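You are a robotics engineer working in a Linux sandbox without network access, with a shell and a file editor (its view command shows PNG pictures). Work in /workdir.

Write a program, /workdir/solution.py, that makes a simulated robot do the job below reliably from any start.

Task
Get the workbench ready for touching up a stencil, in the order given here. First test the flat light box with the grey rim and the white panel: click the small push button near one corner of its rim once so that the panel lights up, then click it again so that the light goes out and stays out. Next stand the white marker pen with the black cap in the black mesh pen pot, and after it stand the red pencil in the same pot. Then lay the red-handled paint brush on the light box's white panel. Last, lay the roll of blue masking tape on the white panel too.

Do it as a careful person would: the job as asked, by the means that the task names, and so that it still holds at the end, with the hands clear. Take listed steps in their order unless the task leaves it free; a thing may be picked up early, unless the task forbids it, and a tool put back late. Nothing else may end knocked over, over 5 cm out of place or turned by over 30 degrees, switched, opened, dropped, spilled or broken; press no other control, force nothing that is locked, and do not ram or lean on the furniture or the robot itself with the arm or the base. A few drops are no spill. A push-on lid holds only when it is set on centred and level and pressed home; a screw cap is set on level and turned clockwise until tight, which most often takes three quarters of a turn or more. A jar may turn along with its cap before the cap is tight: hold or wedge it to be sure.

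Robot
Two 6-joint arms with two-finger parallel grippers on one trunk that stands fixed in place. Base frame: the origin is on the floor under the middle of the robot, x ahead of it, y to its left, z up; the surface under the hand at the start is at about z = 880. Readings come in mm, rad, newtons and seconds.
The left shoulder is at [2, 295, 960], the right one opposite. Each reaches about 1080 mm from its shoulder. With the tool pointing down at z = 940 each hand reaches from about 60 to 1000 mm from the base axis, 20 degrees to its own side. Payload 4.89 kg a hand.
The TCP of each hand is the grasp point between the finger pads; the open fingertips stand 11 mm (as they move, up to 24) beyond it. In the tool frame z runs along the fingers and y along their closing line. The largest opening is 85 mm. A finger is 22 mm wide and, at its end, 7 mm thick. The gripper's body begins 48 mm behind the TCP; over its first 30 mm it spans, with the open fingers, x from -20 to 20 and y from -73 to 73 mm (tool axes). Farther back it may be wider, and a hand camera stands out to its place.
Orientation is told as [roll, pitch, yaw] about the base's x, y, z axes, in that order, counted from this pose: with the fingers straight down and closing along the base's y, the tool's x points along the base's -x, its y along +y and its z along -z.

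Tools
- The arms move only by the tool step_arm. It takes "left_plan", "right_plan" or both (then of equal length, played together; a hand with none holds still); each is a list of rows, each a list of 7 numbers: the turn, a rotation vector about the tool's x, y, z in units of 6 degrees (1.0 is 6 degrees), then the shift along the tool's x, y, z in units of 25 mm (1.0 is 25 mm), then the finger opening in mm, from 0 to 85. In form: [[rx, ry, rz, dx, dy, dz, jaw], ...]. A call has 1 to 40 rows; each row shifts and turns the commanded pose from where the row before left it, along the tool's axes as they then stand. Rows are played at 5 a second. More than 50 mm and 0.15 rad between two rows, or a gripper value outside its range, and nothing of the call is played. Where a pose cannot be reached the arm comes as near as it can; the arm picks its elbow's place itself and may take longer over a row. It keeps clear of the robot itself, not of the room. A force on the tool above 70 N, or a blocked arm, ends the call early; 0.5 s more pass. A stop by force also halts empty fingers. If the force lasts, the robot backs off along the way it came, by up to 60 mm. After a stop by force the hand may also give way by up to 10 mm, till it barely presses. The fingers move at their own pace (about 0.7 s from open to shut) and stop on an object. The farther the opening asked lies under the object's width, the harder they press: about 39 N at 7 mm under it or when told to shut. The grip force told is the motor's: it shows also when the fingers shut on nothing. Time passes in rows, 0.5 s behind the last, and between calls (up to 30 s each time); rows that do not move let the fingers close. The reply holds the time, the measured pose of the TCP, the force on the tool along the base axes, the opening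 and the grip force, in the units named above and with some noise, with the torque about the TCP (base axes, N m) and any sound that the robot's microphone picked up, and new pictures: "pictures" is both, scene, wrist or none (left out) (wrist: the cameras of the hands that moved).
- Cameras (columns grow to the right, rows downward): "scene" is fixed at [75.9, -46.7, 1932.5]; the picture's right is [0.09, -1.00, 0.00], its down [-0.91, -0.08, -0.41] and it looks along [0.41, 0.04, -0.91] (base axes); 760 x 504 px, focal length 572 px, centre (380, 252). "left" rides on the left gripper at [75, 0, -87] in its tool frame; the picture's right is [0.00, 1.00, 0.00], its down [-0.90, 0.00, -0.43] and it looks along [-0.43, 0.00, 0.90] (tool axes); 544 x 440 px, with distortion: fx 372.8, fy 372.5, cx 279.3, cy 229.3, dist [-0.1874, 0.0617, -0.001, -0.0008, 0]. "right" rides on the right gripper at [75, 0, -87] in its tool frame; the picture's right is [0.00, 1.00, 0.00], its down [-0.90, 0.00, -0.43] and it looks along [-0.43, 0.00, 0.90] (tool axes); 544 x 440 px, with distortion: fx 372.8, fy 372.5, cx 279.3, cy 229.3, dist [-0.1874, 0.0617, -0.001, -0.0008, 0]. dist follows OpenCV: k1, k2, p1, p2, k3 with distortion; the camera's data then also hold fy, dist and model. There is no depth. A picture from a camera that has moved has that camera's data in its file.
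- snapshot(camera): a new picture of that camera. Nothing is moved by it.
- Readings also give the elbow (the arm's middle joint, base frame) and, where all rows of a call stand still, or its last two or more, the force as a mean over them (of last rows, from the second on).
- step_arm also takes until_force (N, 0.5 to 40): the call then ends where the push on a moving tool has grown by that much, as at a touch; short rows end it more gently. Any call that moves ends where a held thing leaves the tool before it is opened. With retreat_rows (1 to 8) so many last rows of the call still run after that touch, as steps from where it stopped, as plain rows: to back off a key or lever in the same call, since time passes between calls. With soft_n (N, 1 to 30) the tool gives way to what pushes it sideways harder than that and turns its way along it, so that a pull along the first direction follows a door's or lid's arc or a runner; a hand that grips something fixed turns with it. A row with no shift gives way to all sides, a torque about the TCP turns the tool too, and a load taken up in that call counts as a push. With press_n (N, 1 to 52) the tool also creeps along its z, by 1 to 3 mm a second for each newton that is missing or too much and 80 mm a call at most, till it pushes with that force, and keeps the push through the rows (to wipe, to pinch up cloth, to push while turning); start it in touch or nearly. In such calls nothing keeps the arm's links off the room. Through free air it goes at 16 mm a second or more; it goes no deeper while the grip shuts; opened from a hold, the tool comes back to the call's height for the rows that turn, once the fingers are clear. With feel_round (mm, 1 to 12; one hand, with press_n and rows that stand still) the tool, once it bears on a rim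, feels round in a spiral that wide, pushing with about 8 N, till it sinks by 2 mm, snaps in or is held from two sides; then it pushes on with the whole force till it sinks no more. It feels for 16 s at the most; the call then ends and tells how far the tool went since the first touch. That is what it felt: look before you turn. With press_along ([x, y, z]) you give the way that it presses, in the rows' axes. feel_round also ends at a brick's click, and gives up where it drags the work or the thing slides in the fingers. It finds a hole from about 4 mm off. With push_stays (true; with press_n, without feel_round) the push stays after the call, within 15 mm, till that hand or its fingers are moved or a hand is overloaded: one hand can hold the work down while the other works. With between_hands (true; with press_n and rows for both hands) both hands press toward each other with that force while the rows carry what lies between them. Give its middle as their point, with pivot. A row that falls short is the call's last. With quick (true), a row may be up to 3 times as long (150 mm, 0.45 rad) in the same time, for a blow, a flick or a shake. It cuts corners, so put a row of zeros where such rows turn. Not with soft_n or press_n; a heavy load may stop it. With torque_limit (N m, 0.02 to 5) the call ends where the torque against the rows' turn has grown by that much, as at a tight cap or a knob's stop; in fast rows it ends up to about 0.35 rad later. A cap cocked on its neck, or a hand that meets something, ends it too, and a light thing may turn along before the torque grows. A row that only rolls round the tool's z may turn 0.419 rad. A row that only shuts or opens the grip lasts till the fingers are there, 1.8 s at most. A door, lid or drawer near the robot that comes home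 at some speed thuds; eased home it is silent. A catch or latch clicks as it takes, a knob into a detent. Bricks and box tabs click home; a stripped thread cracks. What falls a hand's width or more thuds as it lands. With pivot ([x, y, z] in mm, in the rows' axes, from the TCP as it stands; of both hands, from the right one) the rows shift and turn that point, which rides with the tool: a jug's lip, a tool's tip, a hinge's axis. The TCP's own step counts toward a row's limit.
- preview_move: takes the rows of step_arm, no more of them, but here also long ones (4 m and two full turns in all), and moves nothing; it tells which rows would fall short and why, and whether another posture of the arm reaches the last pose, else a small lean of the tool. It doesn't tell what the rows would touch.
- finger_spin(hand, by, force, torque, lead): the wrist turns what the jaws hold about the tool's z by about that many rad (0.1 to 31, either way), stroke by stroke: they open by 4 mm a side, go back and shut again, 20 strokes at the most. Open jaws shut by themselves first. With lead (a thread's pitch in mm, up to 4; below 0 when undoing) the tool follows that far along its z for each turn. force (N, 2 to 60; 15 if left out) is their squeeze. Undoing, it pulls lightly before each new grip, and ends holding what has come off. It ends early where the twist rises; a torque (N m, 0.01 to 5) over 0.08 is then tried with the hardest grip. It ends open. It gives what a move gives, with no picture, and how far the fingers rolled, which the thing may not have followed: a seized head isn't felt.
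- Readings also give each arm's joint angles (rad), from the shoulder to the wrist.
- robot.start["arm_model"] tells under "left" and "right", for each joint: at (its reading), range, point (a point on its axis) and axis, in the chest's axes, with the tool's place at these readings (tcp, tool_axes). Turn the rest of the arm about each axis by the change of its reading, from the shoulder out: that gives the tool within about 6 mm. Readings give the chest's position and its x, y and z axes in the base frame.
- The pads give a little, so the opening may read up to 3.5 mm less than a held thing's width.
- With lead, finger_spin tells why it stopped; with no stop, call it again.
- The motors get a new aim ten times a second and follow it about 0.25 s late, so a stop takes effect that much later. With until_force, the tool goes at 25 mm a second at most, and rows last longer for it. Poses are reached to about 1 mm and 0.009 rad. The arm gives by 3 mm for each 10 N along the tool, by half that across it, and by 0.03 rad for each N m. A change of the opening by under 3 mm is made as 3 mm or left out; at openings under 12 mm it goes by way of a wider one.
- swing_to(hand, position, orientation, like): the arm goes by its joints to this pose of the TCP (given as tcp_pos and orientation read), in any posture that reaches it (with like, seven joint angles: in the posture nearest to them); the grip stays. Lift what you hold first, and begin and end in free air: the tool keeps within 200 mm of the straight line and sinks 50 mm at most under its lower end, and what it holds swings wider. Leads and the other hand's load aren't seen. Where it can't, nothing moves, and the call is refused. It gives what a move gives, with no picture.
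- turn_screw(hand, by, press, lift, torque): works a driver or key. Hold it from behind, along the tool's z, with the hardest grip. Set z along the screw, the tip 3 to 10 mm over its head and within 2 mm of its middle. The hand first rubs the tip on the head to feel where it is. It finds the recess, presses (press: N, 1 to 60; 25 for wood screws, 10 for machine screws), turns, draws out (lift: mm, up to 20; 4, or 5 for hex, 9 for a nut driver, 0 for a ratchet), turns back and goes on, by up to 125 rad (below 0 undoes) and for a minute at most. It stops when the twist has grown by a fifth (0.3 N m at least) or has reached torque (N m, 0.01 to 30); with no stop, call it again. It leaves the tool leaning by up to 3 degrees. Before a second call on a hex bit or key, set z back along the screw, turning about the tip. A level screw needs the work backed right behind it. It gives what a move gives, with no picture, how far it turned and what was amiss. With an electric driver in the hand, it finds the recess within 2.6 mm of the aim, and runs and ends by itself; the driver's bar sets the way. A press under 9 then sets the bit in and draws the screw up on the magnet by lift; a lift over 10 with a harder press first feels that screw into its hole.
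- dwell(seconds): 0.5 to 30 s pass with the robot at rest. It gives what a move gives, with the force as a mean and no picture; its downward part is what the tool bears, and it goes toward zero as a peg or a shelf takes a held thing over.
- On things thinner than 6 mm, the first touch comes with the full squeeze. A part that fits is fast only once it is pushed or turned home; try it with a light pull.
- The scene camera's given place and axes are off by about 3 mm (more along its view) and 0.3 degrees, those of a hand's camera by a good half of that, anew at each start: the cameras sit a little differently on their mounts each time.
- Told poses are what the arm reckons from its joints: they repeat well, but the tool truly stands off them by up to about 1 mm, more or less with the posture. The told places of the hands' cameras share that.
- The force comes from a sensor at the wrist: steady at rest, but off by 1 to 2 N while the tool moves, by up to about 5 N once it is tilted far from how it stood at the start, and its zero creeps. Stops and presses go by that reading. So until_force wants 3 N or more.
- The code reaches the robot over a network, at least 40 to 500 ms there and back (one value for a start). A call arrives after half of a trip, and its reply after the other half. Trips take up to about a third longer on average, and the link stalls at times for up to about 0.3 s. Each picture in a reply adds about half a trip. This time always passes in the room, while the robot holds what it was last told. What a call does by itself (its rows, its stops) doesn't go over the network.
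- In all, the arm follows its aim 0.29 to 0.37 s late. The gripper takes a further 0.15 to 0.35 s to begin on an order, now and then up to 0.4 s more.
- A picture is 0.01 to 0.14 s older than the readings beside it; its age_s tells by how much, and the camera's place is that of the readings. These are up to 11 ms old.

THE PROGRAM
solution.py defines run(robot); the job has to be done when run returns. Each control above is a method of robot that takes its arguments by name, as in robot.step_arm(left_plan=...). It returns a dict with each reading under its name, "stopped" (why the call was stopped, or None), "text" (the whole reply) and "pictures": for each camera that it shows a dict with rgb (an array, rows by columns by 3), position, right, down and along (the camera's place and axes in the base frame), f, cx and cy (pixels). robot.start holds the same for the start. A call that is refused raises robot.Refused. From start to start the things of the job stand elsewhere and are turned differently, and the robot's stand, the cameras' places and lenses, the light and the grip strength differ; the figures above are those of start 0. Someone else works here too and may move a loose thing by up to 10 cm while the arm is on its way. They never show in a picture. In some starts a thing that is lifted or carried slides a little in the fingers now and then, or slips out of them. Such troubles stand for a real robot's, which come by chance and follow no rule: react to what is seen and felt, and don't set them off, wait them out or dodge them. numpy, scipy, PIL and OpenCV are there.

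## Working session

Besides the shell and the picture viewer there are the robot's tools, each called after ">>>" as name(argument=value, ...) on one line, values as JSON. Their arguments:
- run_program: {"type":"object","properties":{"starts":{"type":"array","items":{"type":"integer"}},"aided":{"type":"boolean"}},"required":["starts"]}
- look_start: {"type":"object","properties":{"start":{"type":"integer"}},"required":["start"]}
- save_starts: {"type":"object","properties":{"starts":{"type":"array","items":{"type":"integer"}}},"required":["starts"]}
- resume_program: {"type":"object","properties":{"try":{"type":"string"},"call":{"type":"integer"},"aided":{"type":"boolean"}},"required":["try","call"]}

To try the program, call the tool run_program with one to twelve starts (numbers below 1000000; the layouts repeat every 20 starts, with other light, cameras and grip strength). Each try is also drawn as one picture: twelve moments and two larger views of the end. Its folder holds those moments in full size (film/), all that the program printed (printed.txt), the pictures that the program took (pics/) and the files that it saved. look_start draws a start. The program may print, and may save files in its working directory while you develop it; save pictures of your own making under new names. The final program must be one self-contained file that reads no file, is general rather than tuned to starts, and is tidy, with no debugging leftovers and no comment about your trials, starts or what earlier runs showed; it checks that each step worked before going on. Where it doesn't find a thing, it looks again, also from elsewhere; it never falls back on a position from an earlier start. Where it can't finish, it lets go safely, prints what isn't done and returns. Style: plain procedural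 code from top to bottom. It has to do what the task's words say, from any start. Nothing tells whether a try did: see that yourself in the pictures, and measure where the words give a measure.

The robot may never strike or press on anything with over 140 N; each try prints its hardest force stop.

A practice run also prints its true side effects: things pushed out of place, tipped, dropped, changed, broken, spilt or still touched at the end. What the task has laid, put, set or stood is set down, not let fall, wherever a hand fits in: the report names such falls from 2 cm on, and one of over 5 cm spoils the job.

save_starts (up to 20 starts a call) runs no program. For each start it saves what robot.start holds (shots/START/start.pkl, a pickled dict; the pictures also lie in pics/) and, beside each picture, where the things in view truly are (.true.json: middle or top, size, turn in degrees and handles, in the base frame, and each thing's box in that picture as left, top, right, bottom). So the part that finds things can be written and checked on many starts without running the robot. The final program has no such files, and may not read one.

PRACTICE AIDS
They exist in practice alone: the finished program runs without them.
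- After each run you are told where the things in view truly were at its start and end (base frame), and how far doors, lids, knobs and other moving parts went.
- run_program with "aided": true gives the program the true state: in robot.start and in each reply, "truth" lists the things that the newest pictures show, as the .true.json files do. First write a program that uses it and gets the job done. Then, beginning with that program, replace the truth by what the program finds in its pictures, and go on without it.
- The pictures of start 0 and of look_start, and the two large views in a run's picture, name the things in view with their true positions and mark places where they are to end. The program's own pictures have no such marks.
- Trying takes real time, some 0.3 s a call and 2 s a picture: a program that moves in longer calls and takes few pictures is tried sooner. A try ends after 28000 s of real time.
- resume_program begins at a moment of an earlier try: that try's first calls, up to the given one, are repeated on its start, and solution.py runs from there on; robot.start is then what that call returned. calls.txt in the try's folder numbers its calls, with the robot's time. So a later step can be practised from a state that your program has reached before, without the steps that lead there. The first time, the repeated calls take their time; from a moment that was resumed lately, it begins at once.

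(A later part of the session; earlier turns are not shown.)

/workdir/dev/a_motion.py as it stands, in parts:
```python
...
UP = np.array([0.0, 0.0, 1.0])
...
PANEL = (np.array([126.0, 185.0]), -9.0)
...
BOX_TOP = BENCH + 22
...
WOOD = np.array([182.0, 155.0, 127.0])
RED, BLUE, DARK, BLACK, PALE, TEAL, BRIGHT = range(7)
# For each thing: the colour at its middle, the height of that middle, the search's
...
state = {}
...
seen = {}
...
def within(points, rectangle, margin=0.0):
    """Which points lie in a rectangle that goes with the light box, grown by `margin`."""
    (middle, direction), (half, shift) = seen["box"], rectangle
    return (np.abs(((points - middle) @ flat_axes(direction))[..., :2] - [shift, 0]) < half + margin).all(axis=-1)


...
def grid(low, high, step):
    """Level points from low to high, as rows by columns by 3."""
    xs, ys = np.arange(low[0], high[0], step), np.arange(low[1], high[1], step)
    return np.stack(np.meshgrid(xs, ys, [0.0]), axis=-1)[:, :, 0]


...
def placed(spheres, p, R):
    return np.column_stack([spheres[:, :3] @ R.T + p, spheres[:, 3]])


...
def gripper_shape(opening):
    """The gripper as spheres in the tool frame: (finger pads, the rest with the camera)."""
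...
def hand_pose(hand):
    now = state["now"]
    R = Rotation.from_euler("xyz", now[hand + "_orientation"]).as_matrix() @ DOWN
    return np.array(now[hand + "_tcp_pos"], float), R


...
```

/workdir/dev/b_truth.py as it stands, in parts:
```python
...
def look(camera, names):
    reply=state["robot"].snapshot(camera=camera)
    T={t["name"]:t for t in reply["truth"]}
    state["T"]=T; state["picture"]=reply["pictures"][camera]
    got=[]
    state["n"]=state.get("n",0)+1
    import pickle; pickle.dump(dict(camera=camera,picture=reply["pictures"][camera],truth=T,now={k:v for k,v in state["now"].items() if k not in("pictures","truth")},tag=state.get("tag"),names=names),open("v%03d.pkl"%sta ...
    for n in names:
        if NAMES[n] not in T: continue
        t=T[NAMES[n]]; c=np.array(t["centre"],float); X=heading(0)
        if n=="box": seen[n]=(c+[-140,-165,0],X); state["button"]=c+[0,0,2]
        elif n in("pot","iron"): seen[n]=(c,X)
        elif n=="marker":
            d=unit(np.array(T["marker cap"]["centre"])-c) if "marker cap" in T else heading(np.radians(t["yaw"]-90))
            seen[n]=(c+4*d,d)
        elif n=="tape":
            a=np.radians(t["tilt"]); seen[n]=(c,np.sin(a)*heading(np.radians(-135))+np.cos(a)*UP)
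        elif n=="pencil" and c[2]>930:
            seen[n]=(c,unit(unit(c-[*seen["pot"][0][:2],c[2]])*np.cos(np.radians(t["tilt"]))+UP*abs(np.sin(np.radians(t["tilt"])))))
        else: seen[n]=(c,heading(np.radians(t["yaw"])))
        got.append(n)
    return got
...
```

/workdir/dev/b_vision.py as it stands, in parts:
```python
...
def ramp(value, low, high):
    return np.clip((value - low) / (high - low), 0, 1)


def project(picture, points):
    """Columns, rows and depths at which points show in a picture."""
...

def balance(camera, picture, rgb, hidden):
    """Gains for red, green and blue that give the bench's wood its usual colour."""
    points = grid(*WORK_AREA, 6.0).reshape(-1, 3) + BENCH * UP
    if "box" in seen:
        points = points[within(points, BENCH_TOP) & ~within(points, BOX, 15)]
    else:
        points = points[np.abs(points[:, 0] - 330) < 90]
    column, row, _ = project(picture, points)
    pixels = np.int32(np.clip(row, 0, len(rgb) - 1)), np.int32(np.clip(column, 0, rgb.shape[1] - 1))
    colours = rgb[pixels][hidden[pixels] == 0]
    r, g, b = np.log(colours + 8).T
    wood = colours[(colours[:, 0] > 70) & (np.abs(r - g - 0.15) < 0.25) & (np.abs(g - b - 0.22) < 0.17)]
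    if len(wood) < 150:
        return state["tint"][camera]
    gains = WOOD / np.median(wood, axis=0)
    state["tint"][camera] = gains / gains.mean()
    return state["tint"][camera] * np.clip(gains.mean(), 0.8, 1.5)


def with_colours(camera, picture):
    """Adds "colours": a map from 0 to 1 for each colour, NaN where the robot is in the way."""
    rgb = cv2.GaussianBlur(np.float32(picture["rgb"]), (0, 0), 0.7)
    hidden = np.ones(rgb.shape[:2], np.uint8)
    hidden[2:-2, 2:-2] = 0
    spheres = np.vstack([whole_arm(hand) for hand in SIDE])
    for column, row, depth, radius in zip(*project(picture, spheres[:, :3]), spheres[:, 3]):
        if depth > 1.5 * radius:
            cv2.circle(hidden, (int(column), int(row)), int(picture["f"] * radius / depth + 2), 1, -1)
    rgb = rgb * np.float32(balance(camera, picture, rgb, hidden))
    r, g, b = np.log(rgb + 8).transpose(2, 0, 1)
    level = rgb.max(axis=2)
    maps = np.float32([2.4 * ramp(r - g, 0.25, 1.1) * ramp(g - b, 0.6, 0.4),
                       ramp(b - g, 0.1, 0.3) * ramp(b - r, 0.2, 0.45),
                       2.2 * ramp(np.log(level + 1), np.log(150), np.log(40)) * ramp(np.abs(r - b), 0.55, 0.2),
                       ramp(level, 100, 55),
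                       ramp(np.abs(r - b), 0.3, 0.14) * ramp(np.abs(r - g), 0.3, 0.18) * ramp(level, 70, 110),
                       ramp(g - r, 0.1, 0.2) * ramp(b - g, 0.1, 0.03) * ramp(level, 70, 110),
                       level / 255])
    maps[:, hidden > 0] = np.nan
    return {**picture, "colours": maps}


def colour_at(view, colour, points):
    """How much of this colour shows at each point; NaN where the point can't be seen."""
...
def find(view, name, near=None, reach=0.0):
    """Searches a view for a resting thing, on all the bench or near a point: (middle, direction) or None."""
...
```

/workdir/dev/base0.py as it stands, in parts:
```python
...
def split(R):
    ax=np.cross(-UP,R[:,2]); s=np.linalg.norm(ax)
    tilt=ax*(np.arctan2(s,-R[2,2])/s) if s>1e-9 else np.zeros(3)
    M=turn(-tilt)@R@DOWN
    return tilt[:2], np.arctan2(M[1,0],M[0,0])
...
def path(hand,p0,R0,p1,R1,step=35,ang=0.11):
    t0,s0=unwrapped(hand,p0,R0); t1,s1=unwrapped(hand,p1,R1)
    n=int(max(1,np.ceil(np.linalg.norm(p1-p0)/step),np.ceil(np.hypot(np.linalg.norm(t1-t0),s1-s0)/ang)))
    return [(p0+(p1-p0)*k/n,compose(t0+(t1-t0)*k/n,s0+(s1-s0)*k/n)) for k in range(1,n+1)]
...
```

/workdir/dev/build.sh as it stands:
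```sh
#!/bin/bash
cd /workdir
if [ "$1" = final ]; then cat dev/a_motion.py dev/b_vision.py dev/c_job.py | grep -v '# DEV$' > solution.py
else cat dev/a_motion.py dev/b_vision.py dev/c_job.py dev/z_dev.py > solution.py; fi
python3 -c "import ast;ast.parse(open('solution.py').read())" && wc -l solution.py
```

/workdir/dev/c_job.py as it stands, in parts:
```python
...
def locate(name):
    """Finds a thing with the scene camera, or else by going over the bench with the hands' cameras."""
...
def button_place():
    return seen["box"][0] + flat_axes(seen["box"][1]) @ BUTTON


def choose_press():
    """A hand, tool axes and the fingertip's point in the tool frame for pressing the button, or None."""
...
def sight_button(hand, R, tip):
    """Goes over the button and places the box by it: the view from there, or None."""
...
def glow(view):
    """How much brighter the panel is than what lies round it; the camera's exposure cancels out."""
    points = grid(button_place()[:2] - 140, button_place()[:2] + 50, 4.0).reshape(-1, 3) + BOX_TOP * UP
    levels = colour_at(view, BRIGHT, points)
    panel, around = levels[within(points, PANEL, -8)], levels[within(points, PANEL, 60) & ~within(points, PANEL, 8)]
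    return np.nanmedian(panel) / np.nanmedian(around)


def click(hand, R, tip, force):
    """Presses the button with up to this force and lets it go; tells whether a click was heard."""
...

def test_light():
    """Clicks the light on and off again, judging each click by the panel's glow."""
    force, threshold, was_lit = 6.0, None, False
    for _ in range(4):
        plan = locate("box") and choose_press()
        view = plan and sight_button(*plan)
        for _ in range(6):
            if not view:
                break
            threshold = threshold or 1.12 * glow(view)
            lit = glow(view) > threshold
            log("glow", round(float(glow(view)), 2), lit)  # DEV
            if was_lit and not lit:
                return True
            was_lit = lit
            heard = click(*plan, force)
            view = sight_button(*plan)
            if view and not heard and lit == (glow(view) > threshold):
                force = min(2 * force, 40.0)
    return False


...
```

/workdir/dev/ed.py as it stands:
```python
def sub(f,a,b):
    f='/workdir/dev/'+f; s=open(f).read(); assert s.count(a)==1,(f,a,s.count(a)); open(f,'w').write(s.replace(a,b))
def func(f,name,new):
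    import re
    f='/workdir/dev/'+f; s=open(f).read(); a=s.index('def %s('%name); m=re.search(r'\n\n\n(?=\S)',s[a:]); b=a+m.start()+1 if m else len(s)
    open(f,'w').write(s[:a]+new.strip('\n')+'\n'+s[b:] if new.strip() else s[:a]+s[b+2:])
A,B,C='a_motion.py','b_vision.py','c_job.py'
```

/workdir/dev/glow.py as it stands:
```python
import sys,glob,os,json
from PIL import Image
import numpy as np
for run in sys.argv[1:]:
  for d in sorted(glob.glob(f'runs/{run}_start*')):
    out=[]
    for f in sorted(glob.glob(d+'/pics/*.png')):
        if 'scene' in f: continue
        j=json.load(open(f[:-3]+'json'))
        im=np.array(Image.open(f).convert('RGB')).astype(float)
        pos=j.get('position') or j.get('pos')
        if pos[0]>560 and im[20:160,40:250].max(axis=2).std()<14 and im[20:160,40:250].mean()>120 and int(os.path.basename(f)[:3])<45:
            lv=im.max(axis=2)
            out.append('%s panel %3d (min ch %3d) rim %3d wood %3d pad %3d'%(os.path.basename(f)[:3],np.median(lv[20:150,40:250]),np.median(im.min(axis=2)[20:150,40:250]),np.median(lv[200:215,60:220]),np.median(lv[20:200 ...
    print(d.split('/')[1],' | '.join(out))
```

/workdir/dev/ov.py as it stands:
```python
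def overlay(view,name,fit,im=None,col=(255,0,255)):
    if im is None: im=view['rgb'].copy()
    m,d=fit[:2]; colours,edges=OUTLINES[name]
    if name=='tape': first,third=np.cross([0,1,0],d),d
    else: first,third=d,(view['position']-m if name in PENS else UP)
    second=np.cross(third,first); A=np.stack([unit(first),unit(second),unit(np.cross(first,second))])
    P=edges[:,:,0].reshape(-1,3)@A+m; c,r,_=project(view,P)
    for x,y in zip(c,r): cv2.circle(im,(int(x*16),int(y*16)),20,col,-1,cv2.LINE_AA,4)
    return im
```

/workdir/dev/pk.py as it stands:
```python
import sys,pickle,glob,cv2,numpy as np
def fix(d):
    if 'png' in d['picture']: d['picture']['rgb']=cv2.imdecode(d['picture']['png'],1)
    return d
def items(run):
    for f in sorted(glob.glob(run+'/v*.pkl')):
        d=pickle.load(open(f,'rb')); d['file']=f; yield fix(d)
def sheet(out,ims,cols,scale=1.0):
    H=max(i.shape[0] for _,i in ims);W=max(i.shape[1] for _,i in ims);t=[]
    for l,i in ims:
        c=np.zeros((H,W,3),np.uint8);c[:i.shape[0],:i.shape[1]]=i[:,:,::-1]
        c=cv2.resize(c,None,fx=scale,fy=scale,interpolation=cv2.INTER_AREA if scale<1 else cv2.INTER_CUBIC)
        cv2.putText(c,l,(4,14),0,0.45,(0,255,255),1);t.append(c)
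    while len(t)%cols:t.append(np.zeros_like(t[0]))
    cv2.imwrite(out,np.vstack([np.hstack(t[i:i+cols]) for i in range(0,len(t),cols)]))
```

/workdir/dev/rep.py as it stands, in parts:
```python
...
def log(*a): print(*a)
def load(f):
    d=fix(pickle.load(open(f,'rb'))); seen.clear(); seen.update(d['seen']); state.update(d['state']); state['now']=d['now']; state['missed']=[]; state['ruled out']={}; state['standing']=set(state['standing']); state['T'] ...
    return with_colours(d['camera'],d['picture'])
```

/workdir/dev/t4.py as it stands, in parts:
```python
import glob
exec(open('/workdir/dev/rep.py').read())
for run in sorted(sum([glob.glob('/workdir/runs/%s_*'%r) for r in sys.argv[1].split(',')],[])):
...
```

```bash
cd /workdir; sed -n '/STEP light/,/STEP marker/p' runs/022_start102/log.txt | cut -c1-170; python3 dev/glow.py 022 | grep 102
```

```text
STEP light
   route left 7 83.9 [104, 104] 1218
  t3 l [ 419.6  345.1 1130.4] err [-0.4  0.1  0.4] F [0.0, 0.0, 0.0] jaw 85.2 0.1 
   route right 6 83.7 [104, 104] 1227
  t5 r [ 420.1 -344.6 1130.7] err [0.1 0.4 0.7] F [-0.2, 0.3, 0.7] jaw 85.2 0.1 
PIC 1 scene
    see scene box  (0.9, 1.0) ([631.0, -109.0, 902.0], [1.0, -0.0, 0.0]) ERR [1. 1. 0.] tilt None/90
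    see scene iron  (0.53, 1.0) ([563.0, 247.0, 900.0], [1.0, 0.02, 0.0]) ERR [ 8. 12.] tilt 0/90
    see scene pot  (0.85, 1.0) ([402.0, 91.0, 880.0], [1.0, 0.0, 0.0]) ERR [2. 1.] tilt 0/90
    see scene marker  (0.97, 1.0) ([403.0, 6.0, 888.0], [1.0, 0.0, 0.0]) ERR [1. 1. 0.] tilt 90/90
    see scene pencil  (0.98, 1.0) ([397.0, -224.0, 884.0], [0.1, 0.99, 0.0]) ERR [ 0. -1. -0.] tilt 0/90
    see scene brush  (0.89, 1.0) ([280.0, -37.0, 888.0], [-0.13, 0.99, 0.0]) ERR [-0. -0.  0.] tilt 0/90
    see scene tape  (0.97, 1.0) ([278.0, 202.0, 898.0], [0.0, 0.0, 1.0]) ERR [ 1.  1. -5.] tilt 11/0
   route left 29 4.4 [74, 22] 1123
  t20 l [771.7  56.7 997.7] err [ 1.1  0.8 -0.2] F [0.0, -0.2, -0.5] jaw 0.0 35.9 
PIC 2 left
    see left button  (1.0, 1.0) ([767.0, 53.0, 904.0], [1.0, 0.0, 0.0]) ERR [-3. -2.  2.] tilt None/90
glow 1.65 False
  t24 l [766.8  53.5 934.9] err [-0.   0.2 -1. ] F [0.1, 0.0, 0.2] jaw 0.0 36.2 
  t27 l [766.5  53.5 924.5] err [-0.3  0.2  2.7] F [-0.6, 0.5, 4.9] jaw 0.0 35.1 heard: click 
  t30 l [767.5  53.6 995.2] err [ 0.7  0.3 -2.7] F [0.4, 0.2, -0.3] jaw 0.0 35.9 
   route left 1 5.1 [22, 22] 998
  t31 l [766.9  53.1 997.9] err [ 0.1 -0.2  0. ] F [0.5, 0.2, -0.9] jaw 0.0 36.1 
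PIC 3 left
    see left button  (1.0, 1.0) ([767.0, 53.0, 904.0], [1.0, 0.0, 0.0]) ERR [-3. -2.  2.] tilt None/90
glow 2.17 True
  t35 l [767.1  53.5 935.4] err [-0.3  0.6 -0.5] F [0.1, 0.2, -0.2] jaw 0.0 36.3 
  t38 l [767.6  53.5 924.8] err [0.2 0.6 3. ] F [-0.9, 0.8, 4.2] jaw 0.0 34.8 heard: click 
  t40 l [767.1  52.4 995.2] err [-0.3 -0.5 -2.7] F [0.1, 0.0, -0.4] jaw 0.0 35.7 
   route left 1 5.2 [22, 22] 998
  t42 l [768.   52.4 997.9] err [ 0.6 -0.5  0. ] F [-0.4, 0.3, -0.6] jaw 0.0 35.8 
PIC 4 left
    see left button  (1.0, 1.0) ([767.0, 53.0, 904.0], [1.0, 0.0, 0.0]) ERR [-3. -2.  2.] tilt None/90
glow 1.47 False
STEP marker
022_start102 007 panel 250 (min ch 237) rim 160 wood 145 pad 114 | 013 panel 255 (min ch 255) rim 133 wood 112 pad 181 | 020 panel 255 (min ch 255) rim 188 wood 171 pad 139
```

```bash
cd /workdir; cat dev/rep.py | head -40; cat > dev/t_glow.py <<'E'
import glob,pickle,re
exec(open('/workdir/dev/rep.py').read())
rows=[]
for f in sorted(glob.glob('runs/0[12]*/log.txt')):
    L=open(f).read().split('\n'); pic=None; pics=[]
    for l in L:
        if l.startswith('PIC'): pic=int(l.split()[1])
        if l.startswith('glow'): pics.append(pic)
    if len(pics)<3: continue
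    vals=[]
    for n in pics[:3]:
        d=pickle.load(open(f.replace('log.txt','v%03d.pkl'%n),'rb'))
        pic=dict(d['picture']); pic['rgb']=cv2.imdecode(pic.pop('png'),1)
        state.update(d['state']); state['now']=d['now']; seen.clear(); seen.update(d['seen'])
        view=with_colours(d['camera'],pic)
        fit=find(view,'button',button_place(),45); seen['box']=(seen['box'][0]+(fit[0]-button_place())*[1,1,0],seen['box'][1])
        points = grid(button_place()[:2] - 140, button_place()[:2] + 50, 4.0).reshape(-1, 3) + BOX_TOP * UP
        raw=np.float32(pic['rgb']).max(axis=2)
        def lev(P):
            c,r,_=project(view,P); return raw[np.int32(np.clip(r,0,439)),np.int32(np.clip(c,0,543))]
        levels = colour_at(view, BRIGHT, points)
        ok=~np.isnan(levels)
        panel, around = lev(points[within(points, PANEL, -8)&ok]), lev(points[within(points, PANEL, 60) & ~within(points, PANEL, 8)&ok])
        p,R=hand_pose(d['camera'])
        pads=lev(placed(gripper_shape(0)[0],p,R)[:,:3])
        vals.append([np.median(panel)/np.median(around), np.median(pads)/np.median(around), pads.mean()/np.median(around)])
    v=np.array(vals); rows.append((f.split('/')[1],v[1]/v[0],v[2]/v[0],R[:,2].round(2),R[:,0].round(2)))
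A=np.array([r[1] for r in rows]);B=np.array([r[2] for r in rows])
print(len(rows)); print('lit',A.min(0).round(2),np.median(A,0).round(2),A.max(0).round(2)); print('off',B.min(0).round(2),B.max(0).round(2))
from collections import defaultdict
g=defaultdict(list)
for r in rows: g[(tuple(r[3].round(1)+0),tuple(r[4].round(1)+0))].append(r[1][1])
for k,v in g.items(): print(np.array(k).tolist(),len(v),round(min(v),2))
E
python3 dev/t_glow.py
```

```text
import sys,time,pickle; sys.path.insert(0,'/workdir/dev')
from pk import fix,sheet,items
import os
exec(open('/workdir/solution.py').read()); exec(open('/workdir/dev/ov.py').read())
def log(*a): print(*a)
def load(f):
    d=fix(pickle.load(open(f,'rb'))); seen.clear(); seen.update(d['seen']); state.update(d['state']); state['now']=d['now']; state['missed']=[]; state['ruled out']={}; state['standing']=set(state['standing']); state['T']=d['truth']
    return with_colours(d['camera'],d['picture'])
68
lit [1.25 1.08 1.53] [1.5  1.76 1.85] [1.66 2.41 2.27]
off [0.85 0.73 0.84] [1.02 1.27 1.06]
[[0.0, 0.0, -1.0], [-1.0, 0.0, 0.0]] 61 1.26
[[0.2, 0.0, -1.0], [-1.0, 0.0, -0.2]] 7 1.08
```

```bash
cd /workdir; cat >> dev/t_glow.py <<'E'
for r in sorted(rows,key=lambda r:r[2][0]*r[2][2])[:5]+sorted(rows,key=lambda r:r[2][0]*r[2][2])[-3:]: print('off',r[0],r[2].round(2),round(r[2][0]*r[2][2],2))
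for r in sorted(rows,key=lambda r:r[1][0]*r[1][2])[:5]: print('lit',r[0],r[1].round(2),round(r[1][0]*r[1][2],2))
E
python3 dev/t_glow.py | tail -13
```

```text
off 014_start56 [1.   1.02 0.84] 0.84
off 020_start102 [0.85 1.01 1.01] 0.86
off 022_start102 [0.85 1.04 1.03] 0.88
off 014_start53 [1.01 0.73 0.91] 0.91
off 013_start21 [0.96 0.98 0.98] 0.94
off 016_start60 [0.99 1.27 1.06] 1.05
off 020_start101 [1.01 1.1  1.04] 1.05
off 022_start113 [1.   1.12 1.06] 1.06
lit 013_start27 [1.37 1.08 1.53] 2.11
lit 022_start110 [1.29 1.82 1.76] 2.27
lit 014_start56 [1.49 2.38 1.59] 2.37
lit 016_start63 [1.42 1.64 1.67] 2.38
lit 013_start30 [1.49 1.26 1.63] 2.43
```

```bash
cd /workdir; grep -n "BRIGHT" dev/a_motion.py dev/b_vision.py dev/c_job.py; python3 - <<'E'
import sys; sys.path.insert(0,'/workdir/dev')
from ed import *
sub(A,"RED, BLUE, DARK, BLACK, PALE, TEAL, BRIGHT = range(7)","RED, BLUE, DARK, BLACK, PALE, TEAL = range(6)")
sub(B,"""ramp(b - g, 0.1, 0.03) * ramp(level, 70, 110),
                       level / 255])""","""ramp(b - g, 0.1, 0.03) * ramp(level, 70, 110)])""")
sub(B,'''def balance(camera, picture, rgb, hidden):''','''def pixels_at(picture, points):
    """Rows and columns of the picture's pixels that are nearest to where points show."""
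    height, width, _ = picture["rgb"].shape
    column, row, _ = project(picture, points)
    return np.int32(np.clip(row, 0, height - 1)), np.int32(np.clip(column, 0, width - 1))


def balance(camera, picture, rgb, hidden):''')
sub(B,'''    column, row, _ = project(picture, points)
    pixels = np.int32(np.clip(row, 0, len(rgb) - 1)), np.int32(np.clip(column, 0, rgb.shape[1] - 1))
''','''    pixels = pixels_at(picture, points)
''')
func(C,"glow",'''def glow(hand, view):
    """The panel's brightness times that of the fingers over it, each against what lies round the panel.

    The camera's exposure cancels out, and the fingers show the light even where the panel is overexposed.
    """
    levels = view["rgb"].max(axis=2)
    points = grid(button_place()[:2] - 140, button_place()[:2] + 50, 4.0).reshape(-1, 3) + BOX_TOP * UP
    panel = levels[pixels_at(view, points[within(points, PANEL, -8)])]
    around = levels[pixels_at(view, points[within(points, PANEL, 60) & ~within(points, PANEL, 8)])]
    fingers = levels[pixels_at(view, placed(gripper_shape(0)[0], *hand_pose(hand))[:, :3])]
    return np.median(panel) * fingers.mean() / np.median(around) ** 2
''')
func(C,"test_light",'''def test_light():
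    """Clicks the light on and off again, judging each click by the panel's glow."""
    force, threshold, was_lit = 6.0, None, False
    for _ in range(4):
        plan = locate("box") and choose_press()
        view = plan and sight_button(*plan)
        for _ in range(6):
            if not view:
                break
            threshold = threshold or 1.45 * glow(plan[0], view)
            lit = glow(plan[0], view) > threshold
            log("glow", round(float(glow(plan[0], view)), 2), lit)  # DEV
            if was_lit and not lit:
                return True
            was_lit = lit
            heard = click(*plan, force)
            view = sight_button(*plan)
            if view and not heard and lit == (glow(plan[0], view) > threshold):
                force = min(2 * force, 40.0)
    return False
''')
E
dev/build.sh; cat > dev/t_glow2.py <<'E'
import glob,pickle,re
exec(open('/workdir/dev/rep.py').read())
rows=[]
for f in sorted(glob.glob('runs/0[12]*/log.txt')):
    L=open(f).read().split('\n'); pic=None; pics=[]
    for l in L:
        if l.startswith('PIC'): pic=int(l.split()[1])
        if l.startswith('glow'): pics.append(pic)
    if len(pics)<3: continue
    vals=[]
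    for n in pics[:3]:
        view=load(f.replace('log.txt','v%03d.pkl'%n))
        fit=find(view,'button',button_place(),45); seen['box']=(seen['box'][0]+(fit[0]-button_place())*[1,1,0],seen['box'][1])
        vals.append(glow(pickle.load(open(f.replace('log.txt','v%03d.pkl'%n),'rb'))['camera'],view))
    rows.append((f.split('/')[1],vals[1]/vals[0],vals[2]/vals[0],vals[0],vals[1]))
A=np.array([r[1:] for r in rows]); print(len(A),'lit/off, off/off, off, lit'); print(A.min(0).round(2),np.median(A,0).round(2),A.max(0).round(2))
E
python3 dev/t_glow2.py
```

```text
dev/a_motion.py:45:RED, BLUE, DARK, BLACK, PALE, TEAL, BRIGHT = range(7)
dev/c_job.py:174:    levels = colour_at(view, BRIGHT, points)
1402 solution.py
68 lit/off, off/off, off, lit
[2.21 0.85 0.65 1.8 ] [2.77 1.   1.05 2.92] [3.39 1.08 1.37 4.05]
```

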